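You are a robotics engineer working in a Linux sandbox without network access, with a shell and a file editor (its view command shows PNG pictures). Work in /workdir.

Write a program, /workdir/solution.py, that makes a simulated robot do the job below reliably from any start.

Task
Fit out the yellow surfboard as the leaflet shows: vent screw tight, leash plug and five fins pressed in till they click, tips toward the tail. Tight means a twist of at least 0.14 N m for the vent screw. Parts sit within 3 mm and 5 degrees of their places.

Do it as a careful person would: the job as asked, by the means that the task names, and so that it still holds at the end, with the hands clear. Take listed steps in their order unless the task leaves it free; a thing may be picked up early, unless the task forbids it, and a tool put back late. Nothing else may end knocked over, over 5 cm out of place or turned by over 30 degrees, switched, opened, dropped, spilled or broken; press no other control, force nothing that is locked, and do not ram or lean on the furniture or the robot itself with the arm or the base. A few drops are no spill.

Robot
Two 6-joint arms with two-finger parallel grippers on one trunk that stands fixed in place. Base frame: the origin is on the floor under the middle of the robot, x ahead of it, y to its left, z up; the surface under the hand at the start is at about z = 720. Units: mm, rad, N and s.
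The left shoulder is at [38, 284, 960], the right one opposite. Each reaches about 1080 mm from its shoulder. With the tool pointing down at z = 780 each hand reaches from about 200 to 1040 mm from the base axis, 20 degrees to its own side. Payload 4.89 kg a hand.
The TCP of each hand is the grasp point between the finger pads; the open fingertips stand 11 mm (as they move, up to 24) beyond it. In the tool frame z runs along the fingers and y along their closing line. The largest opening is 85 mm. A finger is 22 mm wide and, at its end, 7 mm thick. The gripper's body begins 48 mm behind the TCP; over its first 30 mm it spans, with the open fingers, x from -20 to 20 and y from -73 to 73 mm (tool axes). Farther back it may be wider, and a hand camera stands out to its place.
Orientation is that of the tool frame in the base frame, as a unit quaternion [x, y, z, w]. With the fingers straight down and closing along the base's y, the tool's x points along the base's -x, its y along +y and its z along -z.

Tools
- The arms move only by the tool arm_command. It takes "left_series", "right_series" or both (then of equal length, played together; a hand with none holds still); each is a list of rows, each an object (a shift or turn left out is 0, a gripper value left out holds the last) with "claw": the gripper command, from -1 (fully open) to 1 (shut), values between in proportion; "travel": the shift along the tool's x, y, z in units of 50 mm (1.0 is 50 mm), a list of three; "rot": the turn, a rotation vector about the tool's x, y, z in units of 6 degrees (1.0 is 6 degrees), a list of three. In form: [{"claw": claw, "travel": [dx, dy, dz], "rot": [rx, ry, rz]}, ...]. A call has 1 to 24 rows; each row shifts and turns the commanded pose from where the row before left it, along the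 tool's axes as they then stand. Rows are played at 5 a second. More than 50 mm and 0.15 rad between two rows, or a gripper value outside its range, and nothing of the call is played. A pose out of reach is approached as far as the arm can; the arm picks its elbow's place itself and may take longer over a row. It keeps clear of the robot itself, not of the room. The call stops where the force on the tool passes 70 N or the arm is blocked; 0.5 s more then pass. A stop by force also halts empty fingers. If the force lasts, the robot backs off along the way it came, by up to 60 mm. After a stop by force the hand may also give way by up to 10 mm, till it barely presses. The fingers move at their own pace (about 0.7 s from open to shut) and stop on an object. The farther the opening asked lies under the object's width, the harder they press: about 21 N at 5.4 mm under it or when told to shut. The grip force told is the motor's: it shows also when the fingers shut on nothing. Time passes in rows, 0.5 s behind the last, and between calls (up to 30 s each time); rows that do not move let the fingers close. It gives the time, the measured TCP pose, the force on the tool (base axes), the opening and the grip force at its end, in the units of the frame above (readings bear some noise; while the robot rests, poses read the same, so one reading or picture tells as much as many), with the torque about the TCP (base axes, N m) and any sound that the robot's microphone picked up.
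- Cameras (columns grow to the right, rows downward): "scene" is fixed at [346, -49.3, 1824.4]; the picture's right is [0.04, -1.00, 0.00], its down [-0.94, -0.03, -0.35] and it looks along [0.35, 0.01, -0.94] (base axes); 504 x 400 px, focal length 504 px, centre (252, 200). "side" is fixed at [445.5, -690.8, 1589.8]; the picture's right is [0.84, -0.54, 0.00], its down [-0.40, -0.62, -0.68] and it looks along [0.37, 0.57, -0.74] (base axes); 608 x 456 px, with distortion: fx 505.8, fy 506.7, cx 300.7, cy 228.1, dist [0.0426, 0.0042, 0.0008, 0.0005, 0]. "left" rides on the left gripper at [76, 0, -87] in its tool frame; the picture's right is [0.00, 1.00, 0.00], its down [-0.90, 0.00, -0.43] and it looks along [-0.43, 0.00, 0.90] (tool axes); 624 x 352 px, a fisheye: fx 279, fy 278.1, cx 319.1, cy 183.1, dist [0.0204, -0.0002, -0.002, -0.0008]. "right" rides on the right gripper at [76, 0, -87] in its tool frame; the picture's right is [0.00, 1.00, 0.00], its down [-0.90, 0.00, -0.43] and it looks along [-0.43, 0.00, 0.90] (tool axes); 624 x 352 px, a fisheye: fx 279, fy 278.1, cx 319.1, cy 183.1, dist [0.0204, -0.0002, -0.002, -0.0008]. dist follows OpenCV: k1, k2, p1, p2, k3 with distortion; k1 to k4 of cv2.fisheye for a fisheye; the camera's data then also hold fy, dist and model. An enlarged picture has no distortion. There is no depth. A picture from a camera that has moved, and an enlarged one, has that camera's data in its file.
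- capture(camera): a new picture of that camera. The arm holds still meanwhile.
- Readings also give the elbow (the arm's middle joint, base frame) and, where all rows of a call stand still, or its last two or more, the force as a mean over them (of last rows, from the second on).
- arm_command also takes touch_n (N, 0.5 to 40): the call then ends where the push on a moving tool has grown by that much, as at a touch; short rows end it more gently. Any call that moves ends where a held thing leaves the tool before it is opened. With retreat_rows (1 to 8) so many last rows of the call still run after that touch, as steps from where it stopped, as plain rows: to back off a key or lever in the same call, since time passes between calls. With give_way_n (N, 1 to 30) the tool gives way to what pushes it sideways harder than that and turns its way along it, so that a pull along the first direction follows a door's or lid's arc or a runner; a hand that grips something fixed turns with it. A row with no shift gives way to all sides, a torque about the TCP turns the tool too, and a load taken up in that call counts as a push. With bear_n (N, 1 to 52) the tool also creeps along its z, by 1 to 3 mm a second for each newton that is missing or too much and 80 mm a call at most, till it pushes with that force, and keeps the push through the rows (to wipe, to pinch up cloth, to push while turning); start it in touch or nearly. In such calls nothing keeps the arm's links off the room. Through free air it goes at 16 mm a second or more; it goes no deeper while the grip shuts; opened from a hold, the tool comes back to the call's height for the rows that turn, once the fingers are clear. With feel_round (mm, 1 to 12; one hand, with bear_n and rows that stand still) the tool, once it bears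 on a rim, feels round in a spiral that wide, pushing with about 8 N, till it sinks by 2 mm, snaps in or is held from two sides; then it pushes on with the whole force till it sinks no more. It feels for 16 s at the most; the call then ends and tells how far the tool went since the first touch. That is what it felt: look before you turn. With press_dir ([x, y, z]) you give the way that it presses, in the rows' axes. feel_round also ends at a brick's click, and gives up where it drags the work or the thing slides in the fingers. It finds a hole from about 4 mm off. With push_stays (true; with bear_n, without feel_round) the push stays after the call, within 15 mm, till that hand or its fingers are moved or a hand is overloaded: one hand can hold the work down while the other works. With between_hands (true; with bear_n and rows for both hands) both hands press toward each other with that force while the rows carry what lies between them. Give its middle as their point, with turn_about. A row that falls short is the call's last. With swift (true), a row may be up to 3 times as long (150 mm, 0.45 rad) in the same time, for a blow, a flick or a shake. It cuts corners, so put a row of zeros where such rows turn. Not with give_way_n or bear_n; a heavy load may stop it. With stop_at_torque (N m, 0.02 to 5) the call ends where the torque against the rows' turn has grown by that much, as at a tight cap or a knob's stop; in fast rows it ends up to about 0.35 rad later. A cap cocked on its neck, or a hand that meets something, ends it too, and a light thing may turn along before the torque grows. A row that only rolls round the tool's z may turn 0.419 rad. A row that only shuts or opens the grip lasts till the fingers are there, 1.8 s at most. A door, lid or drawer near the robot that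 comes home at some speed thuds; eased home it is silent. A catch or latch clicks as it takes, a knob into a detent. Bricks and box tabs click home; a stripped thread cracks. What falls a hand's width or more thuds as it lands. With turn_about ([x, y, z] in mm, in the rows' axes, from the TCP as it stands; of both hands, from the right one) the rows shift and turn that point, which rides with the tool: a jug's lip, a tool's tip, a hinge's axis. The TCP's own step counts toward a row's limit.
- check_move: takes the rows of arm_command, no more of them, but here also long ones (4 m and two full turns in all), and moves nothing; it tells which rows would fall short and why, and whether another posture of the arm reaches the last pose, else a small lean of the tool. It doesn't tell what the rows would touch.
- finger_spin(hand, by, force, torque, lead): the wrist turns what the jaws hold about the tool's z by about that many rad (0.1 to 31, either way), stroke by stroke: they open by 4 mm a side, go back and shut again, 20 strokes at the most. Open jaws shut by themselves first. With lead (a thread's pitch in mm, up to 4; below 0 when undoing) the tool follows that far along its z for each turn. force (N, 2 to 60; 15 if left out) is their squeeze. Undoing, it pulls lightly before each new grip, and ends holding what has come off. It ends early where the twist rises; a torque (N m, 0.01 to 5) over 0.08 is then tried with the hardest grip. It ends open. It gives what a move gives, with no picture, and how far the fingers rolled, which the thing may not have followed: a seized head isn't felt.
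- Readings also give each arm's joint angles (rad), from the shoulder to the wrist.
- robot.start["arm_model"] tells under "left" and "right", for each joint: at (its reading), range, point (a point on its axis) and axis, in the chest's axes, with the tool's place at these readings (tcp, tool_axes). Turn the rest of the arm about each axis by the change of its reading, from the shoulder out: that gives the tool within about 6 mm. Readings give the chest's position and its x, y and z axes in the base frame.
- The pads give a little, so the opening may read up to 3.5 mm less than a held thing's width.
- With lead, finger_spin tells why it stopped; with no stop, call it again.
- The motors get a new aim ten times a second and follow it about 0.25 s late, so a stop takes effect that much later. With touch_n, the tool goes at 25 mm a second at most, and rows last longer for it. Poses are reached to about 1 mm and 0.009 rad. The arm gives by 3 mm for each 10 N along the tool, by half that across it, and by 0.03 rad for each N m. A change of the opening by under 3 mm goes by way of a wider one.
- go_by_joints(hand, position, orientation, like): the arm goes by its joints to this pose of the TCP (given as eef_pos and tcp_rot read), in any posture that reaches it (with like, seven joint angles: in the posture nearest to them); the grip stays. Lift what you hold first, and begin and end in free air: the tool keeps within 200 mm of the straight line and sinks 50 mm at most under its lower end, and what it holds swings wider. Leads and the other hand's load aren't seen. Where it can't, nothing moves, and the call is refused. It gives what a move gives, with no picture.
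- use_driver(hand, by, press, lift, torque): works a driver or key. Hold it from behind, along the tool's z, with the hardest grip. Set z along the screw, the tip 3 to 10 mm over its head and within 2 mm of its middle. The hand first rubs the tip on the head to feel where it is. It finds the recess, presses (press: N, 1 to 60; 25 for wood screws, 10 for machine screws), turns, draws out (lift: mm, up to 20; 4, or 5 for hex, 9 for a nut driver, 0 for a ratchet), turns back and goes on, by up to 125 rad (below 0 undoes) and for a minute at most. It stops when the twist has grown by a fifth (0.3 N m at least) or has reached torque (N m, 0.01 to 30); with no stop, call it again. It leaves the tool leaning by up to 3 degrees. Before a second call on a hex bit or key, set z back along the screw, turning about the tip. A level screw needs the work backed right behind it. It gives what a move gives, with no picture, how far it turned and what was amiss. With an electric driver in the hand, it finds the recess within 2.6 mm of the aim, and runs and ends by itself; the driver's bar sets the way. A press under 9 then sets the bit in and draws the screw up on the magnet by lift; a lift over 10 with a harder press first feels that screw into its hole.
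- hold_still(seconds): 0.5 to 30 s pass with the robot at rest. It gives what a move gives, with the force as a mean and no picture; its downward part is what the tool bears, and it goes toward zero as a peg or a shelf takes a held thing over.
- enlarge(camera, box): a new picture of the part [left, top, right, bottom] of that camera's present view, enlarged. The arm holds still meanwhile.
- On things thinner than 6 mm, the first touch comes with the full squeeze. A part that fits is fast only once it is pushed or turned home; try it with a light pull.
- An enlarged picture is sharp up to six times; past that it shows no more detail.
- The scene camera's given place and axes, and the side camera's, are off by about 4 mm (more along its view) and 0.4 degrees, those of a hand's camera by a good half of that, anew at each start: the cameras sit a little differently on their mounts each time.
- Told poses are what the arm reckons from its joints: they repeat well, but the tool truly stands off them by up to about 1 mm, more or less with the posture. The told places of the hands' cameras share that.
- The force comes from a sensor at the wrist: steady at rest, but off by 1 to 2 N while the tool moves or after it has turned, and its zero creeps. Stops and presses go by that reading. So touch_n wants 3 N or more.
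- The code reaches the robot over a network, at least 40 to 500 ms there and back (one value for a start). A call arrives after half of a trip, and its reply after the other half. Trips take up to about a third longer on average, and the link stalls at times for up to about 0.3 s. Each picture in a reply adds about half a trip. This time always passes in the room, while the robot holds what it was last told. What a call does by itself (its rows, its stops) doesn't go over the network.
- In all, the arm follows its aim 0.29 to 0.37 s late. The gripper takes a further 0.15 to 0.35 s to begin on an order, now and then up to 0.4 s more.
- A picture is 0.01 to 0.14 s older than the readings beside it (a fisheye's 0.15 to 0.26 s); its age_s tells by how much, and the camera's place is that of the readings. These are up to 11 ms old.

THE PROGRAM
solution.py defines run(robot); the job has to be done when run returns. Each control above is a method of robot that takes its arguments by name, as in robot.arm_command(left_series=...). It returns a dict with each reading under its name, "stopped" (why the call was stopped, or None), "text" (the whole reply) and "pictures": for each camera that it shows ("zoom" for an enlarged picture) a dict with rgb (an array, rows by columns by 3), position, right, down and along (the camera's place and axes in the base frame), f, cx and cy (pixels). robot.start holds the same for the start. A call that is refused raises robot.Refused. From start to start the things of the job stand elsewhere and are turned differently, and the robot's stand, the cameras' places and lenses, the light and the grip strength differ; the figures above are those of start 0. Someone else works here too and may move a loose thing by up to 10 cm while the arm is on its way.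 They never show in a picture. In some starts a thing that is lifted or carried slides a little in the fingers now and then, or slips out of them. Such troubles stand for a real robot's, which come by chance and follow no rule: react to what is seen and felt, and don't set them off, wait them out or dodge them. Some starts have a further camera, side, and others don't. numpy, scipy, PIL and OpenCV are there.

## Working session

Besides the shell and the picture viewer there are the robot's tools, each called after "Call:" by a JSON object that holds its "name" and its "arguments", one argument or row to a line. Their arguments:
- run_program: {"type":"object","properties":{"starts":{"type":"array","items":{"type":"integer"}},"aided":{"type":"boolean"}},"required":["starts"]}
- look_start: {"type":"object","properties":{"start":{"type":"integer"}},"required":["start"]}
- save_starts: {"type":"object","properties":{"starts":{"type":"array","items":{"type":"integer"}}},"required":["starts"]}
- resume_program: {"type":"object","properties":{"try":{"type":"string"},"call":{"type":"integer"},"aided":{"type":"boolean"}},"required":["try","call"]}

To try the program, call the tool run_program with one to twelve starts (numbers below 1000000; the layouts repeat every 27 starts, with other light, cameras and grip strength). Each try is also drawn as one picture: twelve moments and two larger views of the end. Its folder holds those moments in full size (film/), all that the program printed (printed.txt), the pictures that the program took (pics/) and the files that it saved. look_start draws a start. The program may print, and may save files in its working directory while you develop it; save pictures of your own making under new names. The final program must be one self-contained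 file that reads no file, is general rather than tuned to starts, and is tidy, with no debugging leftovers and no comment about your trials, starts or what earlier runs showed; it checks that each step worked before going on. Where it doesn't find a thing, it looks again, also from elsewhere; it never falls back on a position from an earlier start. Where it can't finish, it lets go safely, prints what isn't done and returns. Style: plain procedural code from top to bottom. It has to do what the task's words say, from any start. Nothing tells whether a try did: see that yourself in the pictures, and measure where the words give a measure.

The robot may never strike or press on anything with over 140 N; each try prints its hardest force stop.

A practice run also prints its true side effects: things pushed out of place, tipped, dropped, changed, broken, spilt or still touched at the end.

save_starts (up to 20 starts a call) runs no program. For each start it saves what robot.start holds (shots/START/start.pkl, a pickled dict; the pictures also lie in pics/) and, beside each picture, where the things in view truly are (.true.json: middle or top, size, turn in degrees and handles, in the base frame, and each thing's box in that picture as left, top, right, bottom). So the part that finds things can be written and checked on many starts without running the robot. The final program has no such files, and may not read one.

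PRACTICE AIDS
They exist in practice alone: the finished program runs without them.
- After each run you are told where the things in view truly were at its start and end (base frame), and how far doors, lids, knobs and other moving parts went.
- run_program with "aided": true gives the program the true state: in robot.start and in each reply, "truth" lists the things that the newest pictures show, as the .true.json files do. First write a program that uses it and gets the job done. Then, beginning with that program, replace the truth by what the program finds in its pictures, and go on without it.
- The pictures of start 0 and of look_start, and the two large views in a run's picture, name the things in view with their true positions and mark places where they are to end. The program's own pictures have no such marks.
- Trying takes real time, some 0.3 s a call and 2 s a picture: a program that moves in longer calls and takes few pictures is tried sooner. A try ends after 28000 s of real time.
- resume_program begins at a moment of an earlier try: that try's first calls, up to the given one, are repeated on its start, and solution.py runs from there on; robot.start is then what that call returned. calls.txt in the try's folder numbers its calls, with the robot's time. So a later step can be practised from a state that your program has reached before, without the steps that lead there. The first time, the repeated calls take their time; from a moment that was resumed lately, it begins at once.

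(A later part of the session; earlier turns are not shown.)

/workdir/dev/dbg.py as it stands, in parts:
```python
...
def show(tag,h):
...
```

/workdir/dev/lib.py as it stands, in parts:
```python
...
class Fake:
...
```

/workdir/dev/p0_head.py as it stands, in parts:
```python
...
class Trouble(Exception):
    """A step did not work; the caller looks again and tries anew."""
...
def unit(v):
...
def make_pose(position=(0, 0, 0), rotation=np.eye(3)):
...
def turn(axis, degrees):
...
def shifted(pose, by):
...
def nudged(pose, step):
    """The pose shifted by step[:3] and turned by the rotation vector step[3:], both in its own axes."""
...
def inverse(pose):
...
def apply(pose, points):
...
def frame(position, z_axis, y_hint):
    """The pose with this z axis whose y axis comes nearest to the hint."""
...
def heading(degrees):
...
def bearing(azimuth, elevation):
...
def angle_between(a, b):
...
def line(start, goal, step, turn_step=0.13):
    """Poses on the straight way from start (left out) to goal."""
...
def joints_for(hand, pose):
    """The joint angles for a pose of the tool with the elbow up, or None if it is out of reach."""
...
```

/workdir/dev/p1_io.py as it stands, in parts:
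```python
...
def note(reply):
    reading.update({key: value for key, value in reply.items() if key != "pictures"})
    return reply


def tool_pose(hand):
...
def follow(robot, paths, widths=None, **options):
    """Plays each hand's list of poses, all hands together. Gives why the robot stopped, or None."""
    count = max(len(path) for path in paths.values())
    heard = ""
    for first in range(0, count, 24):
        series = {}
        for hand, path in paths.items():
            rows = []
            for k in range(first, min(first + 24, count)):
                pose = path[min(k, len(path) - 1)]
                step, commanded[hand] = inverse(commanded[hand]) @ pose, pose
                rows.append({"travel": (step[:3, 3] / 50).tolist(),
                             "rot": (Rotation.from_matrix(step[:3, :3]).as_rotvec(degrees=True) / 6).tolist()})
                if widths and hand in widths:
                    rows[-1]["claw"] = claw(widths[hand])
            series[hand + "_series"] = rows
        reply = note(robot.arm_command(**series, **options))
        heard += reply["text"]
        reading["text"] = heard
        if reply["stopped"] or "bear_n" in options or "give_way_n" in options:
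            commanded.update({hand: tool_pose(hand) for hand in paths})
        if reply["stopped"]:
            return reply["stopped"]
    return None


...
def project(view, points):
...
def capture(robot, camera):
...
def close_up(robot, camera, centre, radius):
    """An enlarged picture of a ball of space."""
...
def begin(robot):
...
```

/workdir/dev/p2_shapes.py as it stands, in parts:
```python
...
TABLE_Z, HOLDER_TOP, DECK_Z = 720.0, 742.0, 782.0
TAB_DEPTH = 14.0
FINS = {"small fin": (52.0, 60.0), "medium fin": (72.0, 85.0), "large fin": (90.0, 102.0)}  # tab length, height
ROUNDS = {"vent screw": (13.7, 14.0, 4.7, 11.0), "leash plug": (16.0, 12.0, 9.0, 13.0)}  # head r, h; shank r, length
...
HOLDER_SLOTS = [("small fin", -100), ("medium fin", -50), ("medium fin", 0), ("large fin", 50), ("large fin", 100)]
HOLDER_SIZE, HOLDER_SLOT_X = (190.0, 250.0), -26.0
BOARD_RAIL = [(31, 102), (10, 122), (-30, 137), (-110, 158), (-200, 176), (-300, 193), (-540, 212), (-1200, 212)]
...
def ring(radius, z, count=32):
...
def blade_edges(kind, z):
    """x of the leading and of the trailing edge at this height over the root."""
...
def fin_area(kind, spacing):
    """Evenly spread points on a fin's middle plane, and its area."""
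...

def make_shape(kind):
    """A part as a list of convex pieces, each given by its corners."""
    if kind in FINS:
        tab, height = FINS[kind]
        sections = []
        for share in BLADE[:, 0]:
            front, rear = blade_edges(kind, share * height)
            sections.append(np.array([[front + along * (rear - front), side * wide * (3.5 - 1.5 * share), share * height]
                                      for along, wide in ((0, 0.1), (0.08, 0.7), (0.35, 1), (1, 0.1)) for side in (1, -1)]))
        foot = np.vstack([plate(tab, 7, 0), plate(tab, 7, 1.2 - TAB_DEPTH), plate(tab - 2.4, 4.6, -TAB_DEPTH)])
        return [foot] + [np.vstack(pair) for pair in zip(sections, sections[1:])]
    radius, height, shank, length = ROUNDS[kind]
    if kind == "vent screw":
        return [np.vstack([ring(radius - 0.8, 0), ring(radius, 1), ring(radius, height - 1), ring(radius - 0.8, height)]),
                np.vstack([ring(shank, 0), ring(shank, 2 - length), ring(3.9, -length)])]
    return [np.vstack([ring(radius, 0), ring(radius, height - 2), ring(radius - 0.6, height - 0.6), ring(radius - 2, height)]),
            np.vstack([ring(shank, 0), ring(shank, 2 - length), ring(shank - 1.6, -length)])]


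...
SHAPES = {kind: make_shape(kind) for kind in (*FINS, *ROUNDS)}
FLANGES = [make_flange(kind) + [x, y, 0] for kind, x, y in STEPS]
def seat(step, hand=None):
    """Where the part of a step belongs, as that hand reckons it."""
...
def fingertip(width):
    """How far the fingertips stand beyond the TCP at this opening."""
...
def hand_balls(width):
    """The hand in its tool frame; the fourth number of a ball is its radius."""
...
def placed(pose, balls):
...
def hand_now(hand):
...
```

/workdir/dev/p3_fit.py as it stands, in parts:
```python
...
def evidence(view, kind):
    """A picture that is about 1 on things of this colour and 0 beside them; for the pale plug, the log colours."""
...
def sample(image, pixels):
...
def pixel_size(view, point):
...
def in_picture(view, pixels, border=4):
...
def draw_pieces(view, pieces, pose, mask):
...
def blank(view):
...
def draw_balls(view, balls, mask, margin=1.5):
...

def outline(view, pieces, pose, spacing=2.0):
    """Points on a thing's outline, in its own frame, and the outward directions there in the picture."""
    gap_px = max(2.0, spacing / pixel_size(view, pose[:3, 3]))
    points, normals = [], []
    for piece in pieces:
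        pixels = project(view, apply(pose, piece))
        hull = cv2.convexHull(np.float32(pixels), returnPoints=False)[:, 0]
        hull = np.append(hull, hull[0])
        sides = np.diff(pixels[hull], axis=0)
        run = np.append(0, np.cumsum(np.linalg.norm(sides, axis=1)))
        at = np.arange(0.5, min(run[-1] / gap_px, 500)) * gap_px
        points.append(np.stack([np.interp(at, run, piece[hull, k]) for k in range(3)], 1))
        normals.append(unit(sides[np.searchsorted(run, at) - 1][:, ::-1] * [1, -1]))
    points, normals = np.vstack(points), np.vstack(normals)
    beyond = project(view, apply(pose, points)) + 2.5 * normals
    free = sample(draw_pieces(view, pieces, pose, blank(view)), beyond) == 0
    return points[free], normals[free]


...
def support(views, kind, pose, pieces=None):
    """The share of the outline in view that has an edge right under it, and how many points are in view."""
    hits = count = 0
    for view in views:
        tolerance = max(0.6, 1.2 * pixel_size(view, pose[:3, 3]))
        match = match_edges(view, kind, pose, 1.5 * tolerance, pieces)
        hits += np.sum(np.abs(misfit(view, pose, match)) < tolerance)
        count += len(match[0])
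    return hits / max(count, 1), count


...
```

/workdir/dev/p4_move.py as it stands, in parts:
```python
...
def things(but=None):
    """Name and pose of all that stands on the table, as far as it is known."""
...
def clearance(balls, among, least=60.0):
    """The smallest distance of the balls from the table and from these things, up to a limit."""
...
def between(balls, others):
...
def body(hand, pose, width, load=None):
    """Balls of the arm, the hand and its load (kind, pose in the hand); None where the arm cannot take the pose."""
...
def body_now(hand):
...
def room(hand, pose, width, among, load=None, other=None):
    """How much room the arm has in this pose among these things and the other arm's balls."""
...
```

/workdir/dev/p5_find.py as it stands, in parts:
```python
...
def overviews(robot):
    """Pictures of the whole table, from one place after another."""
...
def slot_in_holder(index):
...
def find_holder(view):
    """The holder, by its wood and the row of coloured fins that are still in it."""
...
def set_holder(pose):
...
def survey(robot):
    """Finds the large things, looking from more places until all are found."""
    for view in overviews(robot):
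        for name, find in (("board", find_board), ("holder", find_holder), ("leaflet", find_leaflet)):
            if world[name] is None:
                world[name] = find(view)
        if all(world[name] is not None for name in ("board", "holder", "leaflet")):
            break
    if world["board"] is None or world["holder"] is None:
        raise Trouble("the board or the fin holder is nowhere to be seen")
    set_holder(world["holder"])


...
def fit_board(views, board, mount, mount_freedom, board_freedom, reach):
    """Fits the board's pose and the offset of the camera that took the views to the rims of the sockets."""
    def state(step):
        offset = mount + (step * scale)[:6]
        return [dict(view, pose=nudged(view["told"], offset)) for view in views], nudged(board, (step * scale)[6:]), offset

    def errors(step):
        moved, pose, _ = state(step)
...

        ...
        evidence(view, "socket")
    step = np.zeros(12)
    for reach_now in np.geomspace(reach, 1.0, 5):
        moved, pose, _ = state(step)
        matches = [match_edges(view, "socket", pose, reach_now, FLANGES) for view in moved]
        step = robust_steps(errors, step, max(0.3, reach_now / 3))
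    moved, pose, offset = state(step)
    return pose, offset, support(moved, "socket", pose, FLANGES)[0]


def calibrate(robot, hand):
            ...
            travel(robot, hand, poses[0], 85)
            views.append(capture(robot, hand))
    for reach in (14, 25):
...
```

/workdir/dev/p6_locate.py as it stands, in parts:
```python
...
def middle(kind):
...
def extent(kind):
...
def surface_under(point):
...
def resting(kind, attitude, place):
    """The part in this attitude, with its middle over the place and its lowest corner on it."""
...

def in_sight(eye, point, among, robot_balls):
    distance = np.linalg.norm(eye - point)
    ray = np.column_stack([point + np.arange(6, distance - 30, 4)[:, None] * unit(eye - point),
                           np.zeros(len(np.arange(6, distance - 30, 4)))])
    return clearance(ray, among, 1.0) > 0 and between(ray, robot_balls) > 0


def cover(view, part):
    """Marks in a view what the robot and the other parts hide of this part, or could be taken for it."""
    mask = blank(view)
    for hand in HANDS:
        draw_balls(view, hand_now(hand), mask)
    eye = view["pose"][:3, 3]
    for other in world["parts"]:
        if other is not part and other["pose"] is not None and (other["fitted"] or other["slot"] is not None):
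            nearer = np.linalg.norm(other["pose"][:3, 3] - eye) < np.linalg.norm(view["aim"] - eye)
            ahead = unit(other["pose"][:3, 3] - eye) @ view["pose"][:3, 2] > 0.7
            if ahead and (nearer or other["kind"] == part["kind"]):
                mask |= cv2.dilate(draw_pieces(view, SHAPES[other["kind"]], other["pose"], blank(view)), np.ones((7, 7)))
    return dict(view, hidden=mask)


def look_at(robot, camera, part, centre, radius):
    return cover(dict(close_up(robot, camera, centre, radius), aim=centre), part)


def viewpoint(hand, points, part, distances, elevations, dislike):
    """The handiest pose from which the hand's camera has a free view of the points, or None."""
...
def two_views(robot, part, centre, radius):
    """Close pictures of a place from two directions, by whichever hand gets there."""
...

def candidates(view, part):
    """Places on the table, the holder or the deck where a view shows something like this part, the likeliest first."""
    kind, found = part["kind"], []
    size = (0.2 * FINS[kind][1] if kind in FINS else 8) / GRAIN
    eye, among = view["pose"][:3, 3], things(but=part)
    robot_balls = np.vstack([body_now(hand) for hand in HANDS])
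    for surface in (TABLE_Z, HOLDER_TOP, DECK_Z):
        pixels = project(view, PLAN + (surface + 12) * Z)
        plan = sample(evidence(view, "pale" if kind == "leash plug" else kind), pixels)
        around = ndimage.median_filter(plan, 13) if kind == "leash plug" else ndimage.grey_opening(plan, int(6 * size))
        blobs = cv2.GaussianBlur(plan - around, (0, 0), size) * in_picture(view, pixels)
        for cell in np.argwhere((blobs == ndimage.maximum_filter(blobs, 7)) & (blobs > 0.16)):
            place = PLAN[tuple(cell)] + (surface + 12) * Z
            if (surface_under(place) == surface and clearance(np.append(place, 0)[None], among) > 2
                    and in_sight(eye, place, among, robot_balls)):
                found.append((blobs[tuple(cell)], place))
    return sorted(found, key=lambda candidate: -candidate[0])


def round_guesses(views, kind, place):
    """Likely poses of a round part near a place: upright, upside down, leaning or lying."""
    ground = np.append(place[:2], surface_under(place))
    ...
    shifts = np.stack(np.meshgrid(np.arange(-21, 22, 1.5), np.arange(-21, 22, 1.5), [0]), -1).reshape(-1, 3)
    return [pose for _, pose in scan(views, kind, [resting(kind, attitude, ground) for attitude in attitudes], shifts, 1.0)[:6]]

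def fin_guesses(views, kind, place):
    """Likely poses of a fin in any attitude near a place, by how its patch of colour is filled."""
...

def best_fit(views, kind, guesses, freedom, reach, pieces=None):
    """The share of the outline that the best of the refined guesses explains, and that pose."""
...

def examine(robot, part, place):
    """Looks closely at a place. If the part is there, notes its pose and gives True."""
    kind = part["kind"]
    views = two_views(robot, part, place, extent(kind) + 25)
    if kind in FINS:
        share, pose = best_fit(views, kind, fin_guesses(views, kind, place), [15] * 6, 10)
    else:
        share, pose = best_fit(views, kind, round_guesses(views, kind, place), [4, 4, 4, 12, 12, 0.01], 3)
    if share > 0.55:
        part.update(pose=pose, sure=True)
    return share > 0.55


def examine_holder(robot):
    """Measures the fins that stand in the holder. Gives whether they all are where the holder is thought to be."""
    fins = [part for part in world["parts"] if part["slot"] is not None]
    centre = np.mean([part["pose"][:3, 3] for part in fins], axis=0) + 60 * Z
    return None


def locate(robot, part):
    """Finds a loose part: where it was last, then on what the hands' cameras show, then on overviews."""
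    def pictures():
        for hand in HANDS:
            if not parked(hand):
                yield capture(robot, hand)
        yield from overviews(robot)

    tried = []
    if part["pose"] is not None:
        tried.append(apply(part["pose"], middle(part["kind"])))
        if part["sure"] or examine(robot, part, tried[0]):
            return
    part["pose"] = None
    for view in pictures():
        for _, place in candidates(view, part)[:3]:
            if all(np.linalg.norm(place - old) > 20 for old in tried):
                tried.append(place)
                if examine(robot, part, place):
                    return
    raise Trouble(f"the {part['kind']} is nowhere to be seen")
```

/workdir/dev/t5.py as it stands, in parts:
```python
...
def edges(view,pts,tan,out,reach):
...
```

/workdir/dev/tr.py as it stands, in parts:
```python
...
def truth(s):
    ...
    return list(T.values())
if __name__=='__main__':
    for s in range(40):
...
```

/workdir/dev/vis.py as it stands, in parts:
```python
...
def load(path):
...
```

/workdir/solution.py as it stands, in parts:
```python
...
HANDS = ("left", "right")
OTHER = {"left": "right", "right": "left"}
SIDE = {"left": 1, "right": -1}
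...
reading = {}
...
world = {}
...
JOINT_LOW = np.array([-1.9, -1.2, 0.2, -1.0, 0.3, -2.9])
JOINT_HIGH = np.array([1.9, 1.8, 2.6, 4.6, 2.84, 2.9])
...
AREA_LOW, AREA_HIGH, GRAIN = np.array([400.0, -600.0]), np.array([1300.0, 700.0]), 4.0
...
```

```bash
cd /workdir; python3 - <<'E'
p='/workdir/dev/p6_locate.py'; s=open(p).read()
old=s[s.index("def candidates("):s.index("def round_guesses(")]
new='''def candidates(view, part):
    """Places on the table, the holder or the deck where a view shows something like this part, the likeliest first."""
    kind, found = part["kind"], []
    eye, among = view["pose"][:3, 3], things(but=part)
    robot_balls = np.vstack([body_now(hand) for hand in HANDS])
    image = cv2.GaussianBlur(evidence(view, "pale" if kind == "leash plug" else kind), (0, 0),
                             2.5 / pixel_size(view, world["board"][:3, 3]))
    for surface in (TABLE_Z, HOLDER_TOP, DECK_Z):
        pixels = project(view, PLAN + (surface + 12) * Z)
        plan = cv2.GaussianBlur(sample(image, pixels), (0, 0), 0.3 * extent(kind) / GRAIN)
        around = np.sort([ndimage.shift(plan, way[:2] / GRAIN, order=0, mode="nearest") for way in ring(1.4 * extent(kind), 0, 12)], axis=0)
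        blobs = (plan - around[-2]) * in_picture(view, pixels, 8)
        for cell in np.argwhere((blobs == ndimage.maximum_filter(blobs, 7)) & (blobs > 0.1)):
            place = PLAN[tuple(cell)] + (surface + 12) * Z
            if (surface_under(place) == surface and clearance(np.append(place, 0)[None], among) > 2
                    and in_sight(eye, place, among, robot_balls)):
                found.append((blobs[tuple(cell)], place))
    return sorted(found, key=lambda candidate: -candidate[0])


'''
open(p,'w').write(s.replace(old,new))
E
cat > dev/t9.py <<'E'
exec(open('/workdir/dev/lib.py').read())
from tr import truth
os.chdir('/workdir')
if not os.path.exists('dev/big.pkl'):
    out={}
    for s in range(40):
        begin(Fake(s))
        for c in ('scene','side','left','right'):
            for n,f in (('board',find_board),('holder',find_holder),('leaflet',find_leaflet)):
                if world[n] is None: world[n]=f(world['lens'][c])
        out[s]={n:world[n] for n in('board','holder','leaflet')}
    pickle.dump(out,open('dev/big.pkl','wb'))
BIG=pickle.load(open('dev/big.pkl','rb'))
for s in range(0,40):
    begin(Fake(s)); v=world['lens']['scene']; world.update(BIG[s])
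    T={t['name']:t for t in truth(s)}
    if any(x is None for x in BIG[s].values()): print(s,'none'); continue
    set_holder(world['holder'])
    c=[[(round(float(a),2),*(p[:2]-T[q['kind']]['centre'][:2]).round().astype(int).tolist()) for a,p in candidates(v,q)[:3]] for q in world['parts'][:2]]
    print(s,c)
E
python3 dev/t9.py
```

```text
0 [[(0.87, 4, 1), (0.12, -236, -104)], [(0.51, -2, -4), (0.37, -82, 656), (0.32, 143, 111)]]
1 [[(0.84, 11, 2), (0.24, -204, 67), (0.11, -184, -18)], [(0.58, 8, 2), (0.35, 153, -198), (0.29, -52, 362)]]
2 [[(0.81, -8, 0), (0.19, -178, 15), (0.16, -173, -60)], [(0.48, -12, -5), (0.31, 63, 395), (0.28, 98, -140)]]
3 [[(0.82, 1, 5), (0.2, 111, 775), (0.11, 111, 720)], [(0.7, 106, -482), (0.43, 236, -97), (0.37, 1, -2)]]
4 [[(0.81, 6, -2), (0.16, 131, 178)], [(0.51, -3, -6), (0.25, 472, -306), (0.25, -78, 184)]]
5 [[(0.77, 3, 2), (0.22, -92, -428), (0.14, -92, -468)], [(0.63, 4, 3), (0.29, 59, 273), (0.28, 159, 268)]]
6 [[(0.76, 4, 11), (0.28, 294, 166), (0.21, 244, 171)], [(0.55, 4, 9), (0.4, -11, -321), (0.3, 84, -316)]]
7 [[(0.83, 1, 3), (0.18, 176, 3), (0.1, 226, 98)], [(0.34, 107, 125), (0.32, 67, 110), (0.25, -78, 225)]]
8 [[(0.82, 5, -5), (0.15, -360, -305), (0.14, -250, -295)], [(0.42, -1, -7), (0.21, 29, 298), (0.19, 24, 773)]]
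9 [[(0.29, -7, -6)], [(0.41, -8, -8), (0.41, -253, 72), (0.31, 72, 252)]]
10 [[(0.52, -10, 3), (0.1, 95, 193)], [(0.33, -9, -10), (0.23, -249, 430), (0.22, -149, 580)]]
11 [[(0.82, -15, 5), (0.14, -295, 30)], [(0.41, -15, 5), (0.36, 60, 300), (0.33, -30, 270)]]
12 [[(0.75, 7, 1), (0.18, -8, -184), (0.12, -83, -144)], [(0.44, 5, -1), (0.24, -190, 44), (0.19, -105, -56)]]
13 [[(0.8, 7, 10), (0.15, 127, -115), (0.15, 202, -190)], [(0.54, 4, 6), (0.3, -106, -189), (0.23, -191, 416)]]
14 [[(0.82, -9, -3), (0.23, -244, -128), (0.18, -49, 142)], [(0.49, -7, -12), (0.4, -97, 3), (0.35, -197, 103)]]
15 [[(0.68, -8, 0), (0.17, -163, 60), (0.11, -238, 125)], [(0.4, -89, 249), (0.39, -4, -11), (0.37, 11, 249)]]
16 [[(0.85, 11, 4), (0.13, -84, -176)], [(0.48, 12, 7), (0.22, 217, -178), (0.19, -33, 407)]]
17 [[(0.84, 14, -11), (0.12, -106, 144), (0.12, -161, 144)], [(0.51, 10, -4), (0.32, 245, 1), (0.32, 250, 21)]]
18 [[(0.7, -4, -12), (0.22, 201, -2), (0.15, 261, -47)], [(0.47, -10, -7), (0.36, 200, -82), (0.31, 335, -242)]]
19 [[(0.71, -1, 4), (0.18, 129, 4), (0.15, 184, 4)], [(0.73, 0, 2), (0.27, -10, -43), (0.22, 30, -163)]]
20 [[(0.77, 0, -1), (0.23, 185, -181)], [(1.1, 2, -3), (0.27, 72, -163), (0.27, -108, -38)]]
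21 [[(0.83, 1, 6), (0.27, 106, 106), (0.15, 181, 21)], [(0.48, -8, 9), (0.3, 52, 439), (0.21, -43, 269)]]
22 [[(0.66, 12, -14), (0.2, 197, 206), (0.12, 147, 186)], [(0.45, 8, -6), (0.24, 203, 19), (0.18, 173, 4)]]
23 [[(0.84, -2, 4), (0.15, -297, -311), (0.12, 143, -306)], [(0.64, 57, 750), (0.54, 2, 5), (0.38, 17, -200)]]
24 [[(0.71, 2, 1)], [(0.3, -190, 483), (0.3, 0, -2), (0.18, -280, 3)]]
25 [[(0.62, -9, -13), (0.13, 176, -88)], [(0.69, -15, -13), (0.29, -80, -68), (0.25, 15, -83)]]
26 [[(0.86, -2, -7), (0.18, -212, -77), (0.12, -152, -82)], [(0.26, 227, 98), (0.18, -213, 668), (0.18, 27, 123)]]
27 [[(0.86, 4, -4), (0.17, -381, 521), (0.14, -346, -399)], [(0.4, -2, -9), (0.33, 48, 751), (0.28, 103, 231)]]
28 [[(0.83, 1, 2)], [(0.54, -7, 2), (0.31, 53, 452), (0.26, 13, -73)]]
29 [[(0.85, 7, -10), (0.1, -313, -385)], [(0.49, -7, -5), (0.33, 8, -145), (0.33, 98, -150)]]
30 [[(0.85, 1, -5), (0.14, 106, -155), (0.14, -154, 245)], [(0.49, -4, -2), (0.31, 186, 8), (0.3, 226, -112)]]
31 [[(0.75, 11, 3)], [(0.41, -23, 529), (0.33, 12, 4), (0.33, 267, 79)]]
32 [[(0.82, 3, -3), (0.2, 113, -43), (0.13, 183, -118)], [(0.39, 54, 258), (0.35, -6, -7), (0.31, 154, 263)]]
33 [[(0.63, 4, 1)], [(0.32, -71, 559), (0.27, 264, -21), (0.26, 4, -6)]]
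34 [[(0.78, 1, 3)], [(0.5, -143, 595), (0.49, -8, 0), (0.28, 62, 115)]]
35 [[(0.77, 10, -10), (0.1, -240, 50)], [(0.36, -1, -7), (0.28, -111, -62), (0.27, -51, 288)]]
36 [[(0.28, 3, -1)], [(0.49, 2, 2), (0.34, 32, -373), (0.27, -188, 92)]]
37 [[(0.67, 5, 2), (0.25, -70, -158), (0.19, -70, -198)], [(0.53, -219, -525), (0.46, 16, 0), (0.31, -204, -105)]]
38 [[(0.83, -5, 9)], [(0.44, -10, 0), (0.34, 70, 290), (0.19, 120, 305)]]
39 [[(0.82, 2, 6), (0.13, -93, -124), (0.11, -58, -194)], [(0.43, 0, 4), (0.22, -290, 19), (0.21, -195, 44)]]
```

```bash
cd /workdir; python3 - <<'E'
p='/workdir/dev/p3_fit.py'; s=open(p).read()
old=s[s.index("def outline("):]
new='''def aimed(view, kind, pieces=None, hidden=None):
    """A view together with the thing that is looked for in it, and a mask of where it cannot show."""
    evidence(view, kind)
    return dict(view, kind=kind, pieces=SHAPES[kind] if pieces is None else pieces,
                hidden=blank(view) if hidden is None else hidden)


def outline(view, pose, spacing):
    """Points on a thing's outline, in its own frame, and the outward directions there in the picture."""
    gap_px = max(2.0, spacing / pixel_size(view, pose[:3, 3]))
    points, normals = [], []
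    for piece in view["pieces"]:
        pixels = project(view, apply(pose, piece))
        hull = cv2.convexHull(np.float32(pixels), returnPoints=False)[:, 0]
        hull = np.append(hull, hull[0])
        sides = np.diff(pixels[hull], axis=0)
        run = np.append(0, np.cumsum(np.linalg.norm(sides, axis=1)))
        at = np.arange(0.5, min(max(run[-1] / gap_px, 1), 500)) * gap_px
        points.append(np.stack([np.interp(at, run, piece[hull, k]) for k in range(3)], 1))
        normals.append(unit(sides[np.searchsorted(run[:-1], at) - 1][:, ::-1] * [1, -1]))
    points, normals = np.vstack(points), np.vstack(normals)
    beyond = project(view, apply(pose, points)) + 2.5 * normals
    free = sample(draw_pieces(view, view["pieces"], pose, blank(view)), beyond) == 0
    return points[free], normals[free]


def plug_creases(view, pose, spacing):
    """The rim of the plug's cup, or of its shank's end, whichever faces the camera."""
    eye = apply(inverse(pose), view["pose"][:3, 3])
    radius, z = (11.0, 12.0) if eye[2] > 0 else (7.4, -13.0)
    points = ring(radius, z, int(2 * np.pi * radius / spacing))
    if abs(unit(eye)[2]) < 0.25:
        points = points[:0]
    tangents = project(view, apply(pose, points + 0.02 * np.cross(Z, points))) - project(view, apply(pose, points))
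    return points, unit(tangents[:, ::-1] * [1, -1])


def edges_of(view, pose, spacing=2.0):
    """The points of a thing's edges that this view can show, with their normals."""
    points, normals = outline(view, pose, spacing)
    if view["kind"] == "leash plug":
        points, normals = (np.vstack(pair) for pair in zip((points, normals), plug_creases(view, pose, spacing)))
    if not len(points):
        return points, normals
    pixels = project(view, apply(pose, points))
    shown = in_picture(view, pixels) & (sample(view["hidden"], pixels) == 0)
    return points[shown], normals[shown]


def match_edges(view, pose, reach):
    """Looks across the outline for the real edge. Gives points, normals, the pixels found, and which count."""
    points, normals = edges_of(view, pose)
    if not len(points):
        return points, normals, normals, np.zeros(0, bool)
    reach_px = max(1.5, reach / pixel_size(view, pose[:3, 3]))
    offsets = np.arange(-np.ceil(reach_px) - 2, np.ceil(reach_px) + 2.1, 0.5)
    pixels = project(view, apply(pose, points))
    across = pixels[:, None] + offsets[:, None] * normals[:, None]
    along = normals[:, None, ::-1] * [1, -1]
    profile = sum(sample(evidence(view, view["kind"]), across + k * along) for k in (-1.5, 0, 1.5)) / 3
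    drop = profile[:, :-6] - profile[:, 6:]
    if drop.ndim == 3:
        drop = np.linalg.norm(drop, axis=2) / np.sqrt(3)
    offsets = offsets[3:-3]
    peak = np.zeros_like(drop)
    peak[:, 1:-1] = drop[:, 1:-1] * ((drop[:, 1:-1] >= drop[:, :-2]) & (drop[:, 1:-1] > drop[:, 2:]))
    best = np.clip((np.minimum(peak, 0.5) * (1 - 0.6 * (offsets / offsets[-1]) ** 2)).argmax(1), 1, len(offsets) - 2)
    index = np.arange(len(points))
    before, top, after = (drop[index, best + k] for k in (-1, 0, 1))
    found = offsets[best] + np.clip(0.25 * (before - after) / np.minimum(before - 2 * top + after, -1e-4), -0.5, 0.5)
    return points, normals, pixels + found[:, None] * normals, peak[index, best] > (0.1 if profile.ndim == 3 else 0.17)


def misfit(view, pose, match):
    """Distances in mm from the outline to the edges that were found."""
    points, normals, found, good = match
    return ((project(view, apply(pose, points[good])) - found[good]) * normals[good]).sum(1) * pixel_size(view, pose[:3, 3])


def support(views, pose):
    """The share of the outline in view that has an edge right under it."""
    hits, count = 0, 4
    for view in views:
        tolerance = max(0.6, 1.2 * pixel_size(view, pose[:3, 3]))
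        match = match_edges(view, pose, 1.5 * tolerance)
        hits += np.sum(np.abs(misfit(view, pose, match)) < tolerance)
        count += len(match[0])
    return hits / count


def robust_steps(errors, step, noise):
    """Gauss-Newton steps that make the errors small, discount outliers and keep the step itself near unit size."""
    for _ in range(3):
        now = errors(step)
        slope = np.array([(errors(step + probe) - now) / 1e-3 for probe in 1e-3 * np.eye(len(step))])
        weight = 0.3 / (noise ** 2 + now ** 2)
        step = step - np.linalg.solve((slope * weight) @ slope.T + np.eye(len(step)), slope @ (weight * now) + step)
    return step


def refine(views, pose, freedom, reach, axes=None):
    """Draws a pose onto the edges. freedom tells how far it may be off along and about the axes (mm, degrees)."""
    def moved(step):
        return nudged(axes, step * scale) @ within

    def errors(step):
        now = moved(step)
        return np.concatenate([misfit(view, now, match) for view, match in zip(views, matches)])

    axes = pose if axes is None else axes
    within, scale = inverse(axes) @ pose, np.array(freedom, float) * np.repeat([1, np.pi / 180], 3)
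    step = np.zeros(6)
    for reach_now in np.geomspace(reach, 0.7, 6):
        matches = [match_edges(view, moved(step), reach_now) for view in views]
        step = robust_steps(errors, step, max(0.3, reach_now / 3))
    return moved(step)


def best_fit(views, guesses, freedom, reach, axes=None, enough=1.0):
    """The share of the outline that the best of the refined guesses explains, and that pose."""
    best = 0.0, None
    for guess in guesses:
        pose = refine(views, guess, freedom, reach, axes)
        best = max(best, (support(views, pose), pose), key=lambda fit: fit[0])
        if best[0] > enough:
            break
    return best


def scan(views, poses, shifts, grain):
    """Scores the outline of each pose under all these shifts. Gives each pose at its best shift, the best first."""
    slopes = []
    for view in views:
        blur = max(1.0, 1.5 * grain / pixel_size(view, poses[0][:3, 3]))
        soft = cv2.GaussianBlur(evidence(view, view["kind"]), (0, 0), blur)
        soft = soft.reshape(soft.shape[:2] + (-1,))
        slopes.append([np.float32(np.gradient(soft, axis=axis) * 2.5 * blur) for axis in (1, 0)])
    results = []
    for pose in poses:
        total, count = np.zeros(len(shifts)), 0
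        for view, (by_column, by_row) in zip(views, slopes):
            points, normals = edges_of(view, pose, 4 * grain)
            if len(points):
                moves = project(view, shifts + pose[:3, 3]) - project(view, pose[:3, 3])
                pixels = project(view, apply(pose, points)) + moves[:, None]
                du, dv = sample(by_column, pixels), sample(by_row, pixels)
                across = du * normals[:, :1] + dv * normals[:, 1:]
                along = dv * normals[:, :1] - du * normals[:, 1:]
                across = np.abs(across) if view["kind"] == "leash plug" else -across
                total += np.clip((across - np.abs(along)).mean(2) / 0.35, 0, 1).sum(1)
                count += len(points)
        results.append((total.max() / max(count, 10), shifted(pose, shifts[total.argmax()])))
    return [pose for _, pose in sorted(results, key=lambda result: -result[0])]


def bar_angle(view, pose):
    """By how many degrees the bar in the plug's cup is turned from the pose's x axis."""
    xs, ys = np.meshgrid(np.arange(-8, 8.1, 0.2), np.arange(-8, 8.1, 0.2))
    cup = sample(np.float32(view["rgb"]).mean(2), project(view, apply(pose, np.stack([xs, ys, 7 + 0 * xs], -1))))
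    by_y, by_x = np.gradient(cv2.GaussianBlur(cup, (0, 0), 1.5))
    slopes = (by_x + 1j * by_y)[np.hypot(xs, ys) < 6]
    return np.degrees(np.angle(-np.sum(slopes ** 2))) / 2
'''
open(p,'w').write(s.replace(old,new))

p='/workdir/dev/p5_find.py'; s=open(p).read()
s=s.replace('''    for view in views:
        evidence(view, "socket")
    step = np.zeros(12)''','''    step = np.zeros(12)''').replace('match_edges(view, "socket", pose, reach_now, FLANGES)','match_edges(view, pose, reach_now)').replace('support(moved, "socket", pose, FLANGES)[0]','support(moved, pose)').replace("views.append(capture(robot, hand))",'views.append(aimed(capture(robot, hand), "socket", FLANGES))')
open(p,'w').write(s)
p='/workdir/dev/p2_shapes.py'; s=open(p).read()
s=s.replace("(190.0, 250.0), -26.0","(190.0, 250.0), -25.0")
s=s.replace('''def make_shape(kind):''','''def depth_of(kind):
    """How far a part reaches into its socket."""
    return TAB_DEPTH if kind in FINS else ROUNDS[kind][3]


def make_shape(kind):''')
open(p,'w').write(s)
p='/workdir/dev/p1_io.py'; s=open(p).read()
s=s.replace('''if key != "pictures"})
    return reply''','''if key != "pictures"})
    heard = " ".join(line for line in reply["text"].splitlines() if line.startswith("heard"))
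    reading["clicks"] = reading.get("clicks", 0) + ("snap" in heard or "click" in heard)
    return reply''')
s=s.replace('''    heard = ""
''','').replace('''        heard += reply["text"]
        reading["text"] = heard
''','')
open(p,'w').write(s)

p='/workdir/dev/p6_locate.py'; s=open(p).read()
old=s[s.index("def in_sight("):s.index("def viewpoint(")]
new='''def in_sight(eye, point, among, robot_balls):
    along = np.arange(6, np.linalg.norm(eye - point) - 30, 4)[:, None]
    ray = np.hstack([point + along * unit(eye - point), 0 * along])
    return clearance(ray, among, 1.0) > 0 and between(ray, robot_balls) > 0


def covered(view, part, centre):
    """A mask of what the hands and the other parts hide of this part, or of what could be taken for it."""
    mask, eye = blank(view), view["pose"][:3, 3]
    for hand in HANDS:
        draw_balls(view, hand_now(hand), mask)
    for other in world["parts"]:
        if other is not part and other["pose"] is not None:
            toward = apply(other["pose"], middle(other["kind"])) - eye
            nearer = np.linalg.norm(toward) < np.linalg.norm(centre - eye)
            if unit(toward) @ view["pose"][:3, 2] > 0.7 and (nearer or other["kind"] == part["kind"]):
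                mask |= cv2.dilate(draw_pieces(view, SHAPES[other["kind"]], other["pose"], blank(view)), np.ones((7, 7)))
    return mask


def look_at(robot, camera, part, centre, radius):
    view = close_up(robot, camera, centre, radius)
    return aimed(view, part["kind"], hidden=covered(view, part, centre))


'''
s=s.replace(old,new)
s=s.replace("found.append((blobs[tuple(cell)], place))",'found.append((blobs[tuple(cell)] / (1 + np.sum((place - world["holder"][:3, 3]) ** 2) / 500 ** 2), place))')
s=s.replace("return sorted(found, key=lambda candidate: -candidate[0])","return [place for _, place in sorted(found, key=lambda candidate: -candidate[0])]")
s=s.replace("return [pose for _, pose in scan(views, kind, [resting(kind, attitude, ground) for attitude in attitudes], shifts, 1.0)[:6]]","return scan(views, [resting(kind, attitude, ground) for attitude in attitudes], shifts, 1.0)[:6]")
old=s[s.index("def best_fit("):]
new='''def examine(robot, part, place):
    """Looks closely at a place. If the part is there, notes its pose and gives True."""
    kind = part["kind"]
    views = two_views(robot, part, place, extent(kind) + 25)
    if kind in FINS:
        share, pose = best_fit(views, fin_guesses(views, kind, place), [15] * 6, 10)
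    else:
        share, pose = best_fit(views, round_guesses(views, kind, place), [4, 4, 4, 12, 12, 0.01], 3)
    if share > 0.55:
        part.update(pose=pose if kind in FINS else levelled(pose), sure=True)
    return share > 0.55


def levelled(pose):
    """A round part's pose, turned about its axis so that its y axis lies level."""
    return frame(pose[:3, 3], pose[:3, 2], np.cross(Z, pose[:3, 2]) + 1e-3 * Y)


def examine_holder(robot):
    """Measures the holder by the fins that stand in it. Gives whether they are there."""
    fins = [part for part in world["parts"] if part["slot"] is not None]
    centre = np.mean([apply(part["pose"], middle(part["kind"])) for part in fins], axis=0)
    views = []
    for view in two_views(robot, fins[len(fins) // 2], centre + 25 * Z, 70 + 15 * len(fins)):
        for kind in {part["kind"] for part in fins}:
            blades = [apply(slot_in_holder(part["slot"]), piece) for part in fins if part["kind"] == kind
                      for piece in SHAPES[kind][1:]]
            views.append(aimed(view, kind, blades))
    guesses = [shifted(world["holder"], way) for way in (0 * X, 14 * X, -14 * X, 14 * Y, -14 * Y)]
    share, pose = best_fit(views, guesses, [15, 15, 1, 0.05, 0.05, 4], 14, enough=0.6)
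    if share > 0.4:
        set_holder(pose)
        for part in fins:
            part["sure"] = True
    return share > 0.4


def locate_in_holder(robot, part):
    """Makes sure of a fin's place in the holder, which may have been moved."""
    if part["sure"] or examine_holder(robot):
        return
    for view in overviews(robot):
        holder = find_holder(view)
        if holder is not None:
            set_holder(holder)
            if examine_holder(robot):
                return
    part.update(slot=None, pose=None)
    raise Trouble(f"the {part['kind']} is not in the holder")


def locate(robot, part):
    """Finds a loose part: where it was last, or else on pictures from more and more places."""
    tried = []
    if part["pose"] is not None:
        if part["sure"] or examine(robot, part, apply(part["pose"], middle(part["kind"]))):
            return
        part["pose"] = None
    for view in overviews(robot):
        for place in candidates(view, part)[:2]:
            if all(np.linalg.norm(place - old) > 20 for old in tried):
                tried.append(place)
                if examine(robot, part, place):
                    return
    raise Trouble(f"the {part['kind']} is nowhere to be seen")
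'''
s=s.replace(old,new)
open(p,'w').write(s)
E
cat > dev/p7_plan.py <<'E'


# ---------------------------------------------------------------- choosing grips
# A grip is the tool's pose in the part's frame, with the part's width there and the opening to come in with.

MID_AIR = make_pose([0, 0, 2000])
HOVER = 20.0
STAGING = [(-45, -55), (-165, -40), (-45, 55)]


def make_grip(style, point, approach, closing, depth, width, spare, cost):
    """The fingertips go by depth beyond the point."""
    pose = frame(point, approach, closing) @ make_pose([0, 0, depth - fingertip(width)])
    return {"style": style, "pose": pose, "width": width, "open": min(width + 2 * spare, 85), "cost": cost}


def round_grips(kind):
    radius, height, _, length = ROUNDS[kind]
    for spin in range(0, 360, 15):
        across = heading(spin + 90)
        for spare in (8, 4):
            yield make_grip("axial", Z * height / 2, -Z, across, height / 2 - 3.2, 2 * radius, spare, 0.6 - spare / 15)
        for lean, side, depth in product((15, 30, 45, 60, 75, 90, 120, 135, 150, 180), (1, -1), (7, 4)):
            cost = 1.5 - depth / 14 + abs(np.sin(np.radians(lean))) / 2
            yield make_grip(f"lean {lean} {side} {depth}", Z * height / 2, -bearing(spin, 90 - lean), side * across, depth,
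                            2 * radius, 6, cost)
        for side in (1, -1):
            yield make_grip(f"ends {side}", Z * (height - length) / 2, heading(spin), side * Z, 7, height + length, 6, 3)


def fin_grips(kind):
    tab, height = FINS[kind]
    cells, area = fin_area(kind, 2.5)
    thickest = np.abs(cells[:, 0] - np.dot([0.65, 0.35], blade_edges(kind, cells[:, 2]))) < 2
    for point, lean, side in product(fin_area(kind, 0.13 * height)[0], range(-180, 180, 15), (1, -1)):
        grip = make_grip("faces", point, -bearing(0, 90 + lean), side * Y, 12, 6, 7, 0)
        x, _, z = apply(inverse(grip["pose"]), cells).T
        pad = (np.abs(x) < 11) & (z < 24) & (z > -12)
        if pad.mean() * area > 380:
            centre = cells[pad].mean(0)
            grip["cost"] = (0.05 * abs(centre[0]) + centre[2] / height + 0.01 * abs(lean) + 1.2 - pad.mean() * area / 700
                            + 0.4 * (not thickest[pad].any()))
            yield grip
    front, rear = np.array([blade_edges(kind, 0.45 * height)[0], 0, 0.45 * height]), np.array([0.345 * (tab + 11), 0, 0.33 * height])
    spans = [(-X * tab / 2 - 13 * Z, X * tab / 2 - 13 * Z, 2)] * (tab < 75) + [(front, rear, 3)]
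    for (start, end, cost), face, side, lean in product(spans, (1, -1), (1, -1), (0, 20, -20)):
        closing = unit(end - start)
        yield make_grip("edges", (start + end) / 2, apply(turn(closing, lean), face * Y), side * closing,
                        2 - abs(lean) / 6, np.linalg.norm(end - start), 9, cost + abs(lean) / 20)


@lru_cache(maxsize=None)
def grips(kind):
    """All grips that leave the part itself room between the open fingers, the best first."""
    made = round_grips(kind) if kind in ROUNDS else fin_grips(kind)
    fitting = [grip for grip in made if grip["style"] == "edges"
               or clearance(placed(MID_AIR @ grip["pose"], hand_balls(round(grip["open"]))), [(kind, MID_AIR)]) > 3]
    return sorted(fitting, key=lambda grip: grip["cost"])


def backed(pose, by):
    return shifted(pose, -by * pose[:3, 2])


def strain(hand, checks, other=None):
    """What speaks against these (pose, opening, things): little room, or joints near their ends. Infinite if ruled out."""
    cost = 0.0
    for pose, width, among in checks:
        space = room(hand, pose, width, among, None, other)
        if space < 1:
            return np.inf
        joints = joints_for(hand, pose)
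        slack = np.minimum(joints - JOINT_LOW, JOINT_HIGH - joints).min()
        cost = max(cost, 0.2 * max(0, 6 - space) + 3 * max(0, 0.3 - slack))
    return cost


def pick_strain(hand, part, grip):
    tool, others = part["pose"] @ grip["pose"], things(but=part)
    if tool[2, 2] > -0.3:
        return np.inf
    among = others if grip["style"] == "edges" else things()
    return strain(hand, [(tool, grip["width"], others)] + [(backed(tool, by), grip["open"], among) for by in (0, 50, 17, 34)]
                  + [(shifted(tool, by * Z), grip["width"], others) for by in (25, 60)])


def place_strain(hand, part, grip, pose, lift):
    """The strain of setting the part down in this pose, coming from so far above, and of letting go."""
    tool, others = pose @ grip["pose"], things(but=part)
    if tool[2, 2] > -0.3:
        return np.inf
    return strain(hand, [(backed(tool, by), grip["open"], others) for by in (0, 50)]
                  + [(shifted(tool, by * Z), grip["width"], others) for by in (0, lift)])


def socket_for(hand, part, grip, step, spins=None):
    """The strain of fitting the part with this grip, and the seat as it suits the hand best."""
    kind = part["kind"]
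    if grip["style"] not in ("faces", "axial"):
        return np.inf, None
    options = []
    for spin in spins or ((0,) if kind in FINS else range(0, 360, 30)):
        pose = seat(step, hand) @ turn(Z, spin)
        joints = joints_for(hand, pose @ grip["pose"])
        if joints is not None:
            cost = place_strain(hand, part, grip, shifted(pose, 3 * Z * (kind in ROUNDS)), depth_of(kind) + HOVER)
            options.append((cost + 0.1 * abs(joints[5]) * (kind in ROUNDS), pose))
    return min(options, key=lambda option: option[0], default=(np.inf, None))


def stage_for(hand, part, grip):
    """The strain and the pose for setting a round part down on the deck: upright if possible, else on its side."""
    board = world["board_by"].get(hand, world["board"])
    lying = [turn(Z, azimuth) @ turn(Y, 90) @ turn(Z, spin) for azimuth in range(0, 360, 30) for spin in range(0, 360, 15)]
    for extra, attitudes in ((0, [turn(Z, azimuth) for azimuth in range(0, 360, 20)]), (3, lying)):
        downs = np.array([(attitude @ grip["pose"])[2, 2] for attitude in attitudes])
        options = []
        for index, (x, y) in product(np.flatnonzero(downs < downs.min() + 0.005), STAGING):
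            pose = resting(part["kind"], attitudes[index], apply(board, [x, y, 0]))
            tool = pose @ grip["pose"]
            cost = place_strain(hand, part, grip, pose, HOVER)
            if cost < np.inf:
                options.append((extra + cost + 1 + tool[2, 2] + 0.1 * abs(joints_for(hand, tool)[5]), pose))
        if options:
            return min(options, key=lambda option: option[0])
    return np.inf, None


def meeting(giver, part, grip, taken):
    """The part's pose in the air at which one hand can pass it to the other with these grips, or None."""
    taker, kind = OTHER[giver], part["kind"]
    giving = np.vstack([placed(backed(grip["pose"], by), hand_balls(round(width)))
                        for by, width in ((0, grip["width"]), (0, grip["open"]), (25, grip["open"]))])
    if any(between(giving, placed(backed(taken["pose"], by), hand_balls(round(taken["open"])))) < 6 for by in (0, 25)):
        return None
    approaches = grip["pose"][:3, 2], taken["pose"][:3, 2]
    pair = frame(np.zeros(3), approaches[0] - approaches[1], approaches[0] + approaches[1] + 0.01 * grip["pose"][:3, 1])
    others = things(but=part)
    ways = sorted(product((0, 25, -25, 50, -50), (0, 30, -30, 60, -60), (0, 25, -25), (0, 90), (0, -120, 100), (900, 970)),
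                  key=lambda way: sum(map(abs, way[:5])) + way[5])
    for azimuth, roll, pitch, nearer, aside, height in ways:
        place = world["board"][:3, 3] * [1, 1, 0] + [-30 - nearer, 50 + aside, height]
        pose = frame(place, bearing(azimuth - 90 * SIDE[giver], pitch), -Z) @ turn(Z, roll) @ inverse(pair) @ make_pose(-middle(kind))
        tools = [(giver, pose @ grip["pose"]), (taker, pose @ taken["pose"])]
        if all(joints_for(hand, backed(tool, by)) is not None for hand, tool in tools for by in (0, 60)):
            bodies = [body(hand, tool, 30) for hand, tool in tools]
            if (all(balls is not None for balls in bodies) and clearance(np.vstack(bodies + [placed(pose, FILLINGS[kind])]), others) > 22
                    and between(*(balls[balls[:, 3] > 30] for balls in bodies)) > 40
                    and all(strain(hand, [(backed(tool, by), 30, others) for by in (0, 60)]) < 0.4 for hand, tool in tools)):
                return pose
    return None


def pass_for(giver, part, grip, step, last):
    """The grip with which the other hand is to take a fin, and where; if last, one with which it can fit the fin."""
    taker = OTHER[giver]
    faces = [taken for taken in grips(part["kind"]) if taken["style"] == "faces"]
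    if last:
        faces = (taken for taken in faces if socket_for(taker, part, taken, step)[0] < 1)
    else:
        faces = sorted(faces, key=lambda taken: apply(taken["pose"], 12 * Z)[2] + 5 * taken["cost"])
    for taken in faces:
        pose = meeting(giver, part, grip, taken)
        if pose is not None:
            return taken, pose
    return None


def cheapest(part, outlook):
    """The hand and grip for which the grip, the picking and what has to follow cost least, or None."""
    best, known = (np.inf, None), {}
    for grip in grips(part["kind"]):
        for hand in HANDS:
            cost = grip["cost"] + part.get("failures", {}).get((hand, grip["style"]), 0)
            key = hand, id(grip) if part["kind"] in FINS else grip["style"]
            if cost + known.get(key, 0) < best[0]:
                cost += pick_strain(hand, part, grip)
                if cost < best[0]:
                    known[key] = known[key] if key in known else outlook(hand, grip)
                    best = min(best, (cost + known[key], (hand, grip)), key=lambda option: option[0])
    return best[1]


def choose_grip(part, step):
    """A hand and grip that can fit the part directly, or else by way of the deck or of the other hand."""
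    def passing(last):
        return lambda hand, grip: 0 if pass_for(hand, part, grip, step, last) else np.inf

    detours = [passing(True), passing(False)] if part["kind"] in FINS else [lambda hand, grip: stage_for(hand, part, grip)[0]]
    for outlook in [lambda hand, grip: socket_for(hand, part, grip, step)[0]] + detours:
        choice = cheapest(part, outlook)
        if choice:
            return choice
    part["sure"] = False
    raise Trouble(f"no hand can get at the {part['kind']}")
E
cat > dev/t10.py <<'E'
exec(open('/workdir/dev/lib.py').read())
from tr import truth
os.chdir('/workdir')
BIG=pickle.load(open('dev/big.pkl','rb'))
def setup(s):
    begin(Fake(s)); world.update(BIG[s]); T={t['name']:t for t in truth(s)}
    b=world['board'][:3,3]; 
    for k in (s+27,):
        if k<40: b=(b+BIG[k]['board'][:3,3])/2
    world['board']=shifted(turn(Z,-90),[round((b[0]-30)/50)*50+30,round((b[1]+18)/50)*50-18,782])
    if 'fin holder' in T: world['holder']=shifted(turn(Z,T['fin holder']['yaw']),[*T['fin holder']['centre'][:2],742])
    set_holder(world['holder'])
    for q in world['parts'][:2]:
        t=T[q['kind']]; az={20:76,25:100}.get(s,0)
        q['pose']=resting(q['kind'],turn(Z,az)@turn(Y,t['tilt']),np.array([*t['centre'][:2],720.]))
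def desc(part,grip):
    T=part['pose']@grip['pose']; return f"{grip['style'][:9]} c{grip['cost']:.1f} t{angle_between(T[:3,2],-Z):.0f}"
if __name__=='__main__':
  t=time.time(); print([len(grips(k)) for k in SHAPES],time.time()-t)
  for s in map(int,sys.argv[1:] or range(27)):
    setup(s); out=[]; t=time.time()
    for step,part in enumerate(world['parts']):
        log=''
        for cyc in range(5):
            try: h,g=choose_grip(part,step)
            except Trouble as e: log+=' FAIL'; break
            log+=f" {h[0].upper()}:{desc(part,g)}+{pick_strain(h,part,g):.1f}"
            c,S=socket_for(h,part,g,step)
            if c<np.inf: log+=f"+{c:.1f}"; break
            if part['kind'] in ROUNDS: part['pose']=levelled(stage_for(h,part,g)[1]); log+=' >'
            else:
                r=pass_for(h,part,g,step,True); log+=' PASS '+(desc(part,r[0]) if r else 'twice'); break
        part.update(pose=seat(step),slot=None,fitted=True); out.append(log.replace('faces ',''))
    print(s,'|'.join(out),f'{time.time()-t:.0f}s',flush=True)
E
python3 dev/t10.py 0 5 9 20
```

```text
[1717, 1267, 1093, 1056, 1056] 6.8436644077301025
0  R:lean 15 - c1.1 t15+0.0 > L:axial c0.1 t0+0.0+0.0| R:axial c0.1 t0+0.0+0.0| L:c1.3 t30+0.0+0.0| L:c0.9 t15+0.0+0.0| L:c1.1 t15+0.1+0.0| L:c0.9 t30+0.0+0.0| R:c0.6 t0+0.0+0.0 7s
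5  L:axial c0.1 t0+0.0+0.0| R:axial c0.1 t0+0.0+0.0| L:c1.3 t30+0.0+0.0| L:c0.9 t15+0.0+0.0| L:c1.1 t15+0.1+0.0| L:c0.8 t15+0.0+0.0| L:c0.7 t30+0.0+0.0 4s
9  FAIL| R:lean 30 - c1.2 t30+0.0 > L:axial c0.1 t0+0.0+0.0| L:c1.3 t30+0.0+0.0| L:c1.0 t30+0.0+0.0| L:c1.1 t15+0.1+0.0| R:c1.2 t15+0.0 PASS c2.4 t45| R:c0.6 t0+0.0+0.2 36s
20  L:axial c0.1 t0+0.0+0.0| R:lean 90 - c1.5 t0+0.4 > L:lean 60 - c1.6 t33+0.6 > L:axial c0.1 t0+0.0+0.0| L:c1.3 t30+0.0+0.0| L:c1.0 t30+0.0+0.0| R:c1.3 t0+0.0+0.0| L:c1.1 t45+0.6+0.9| R:c0.6 t0+0.1+0.2 20s
```

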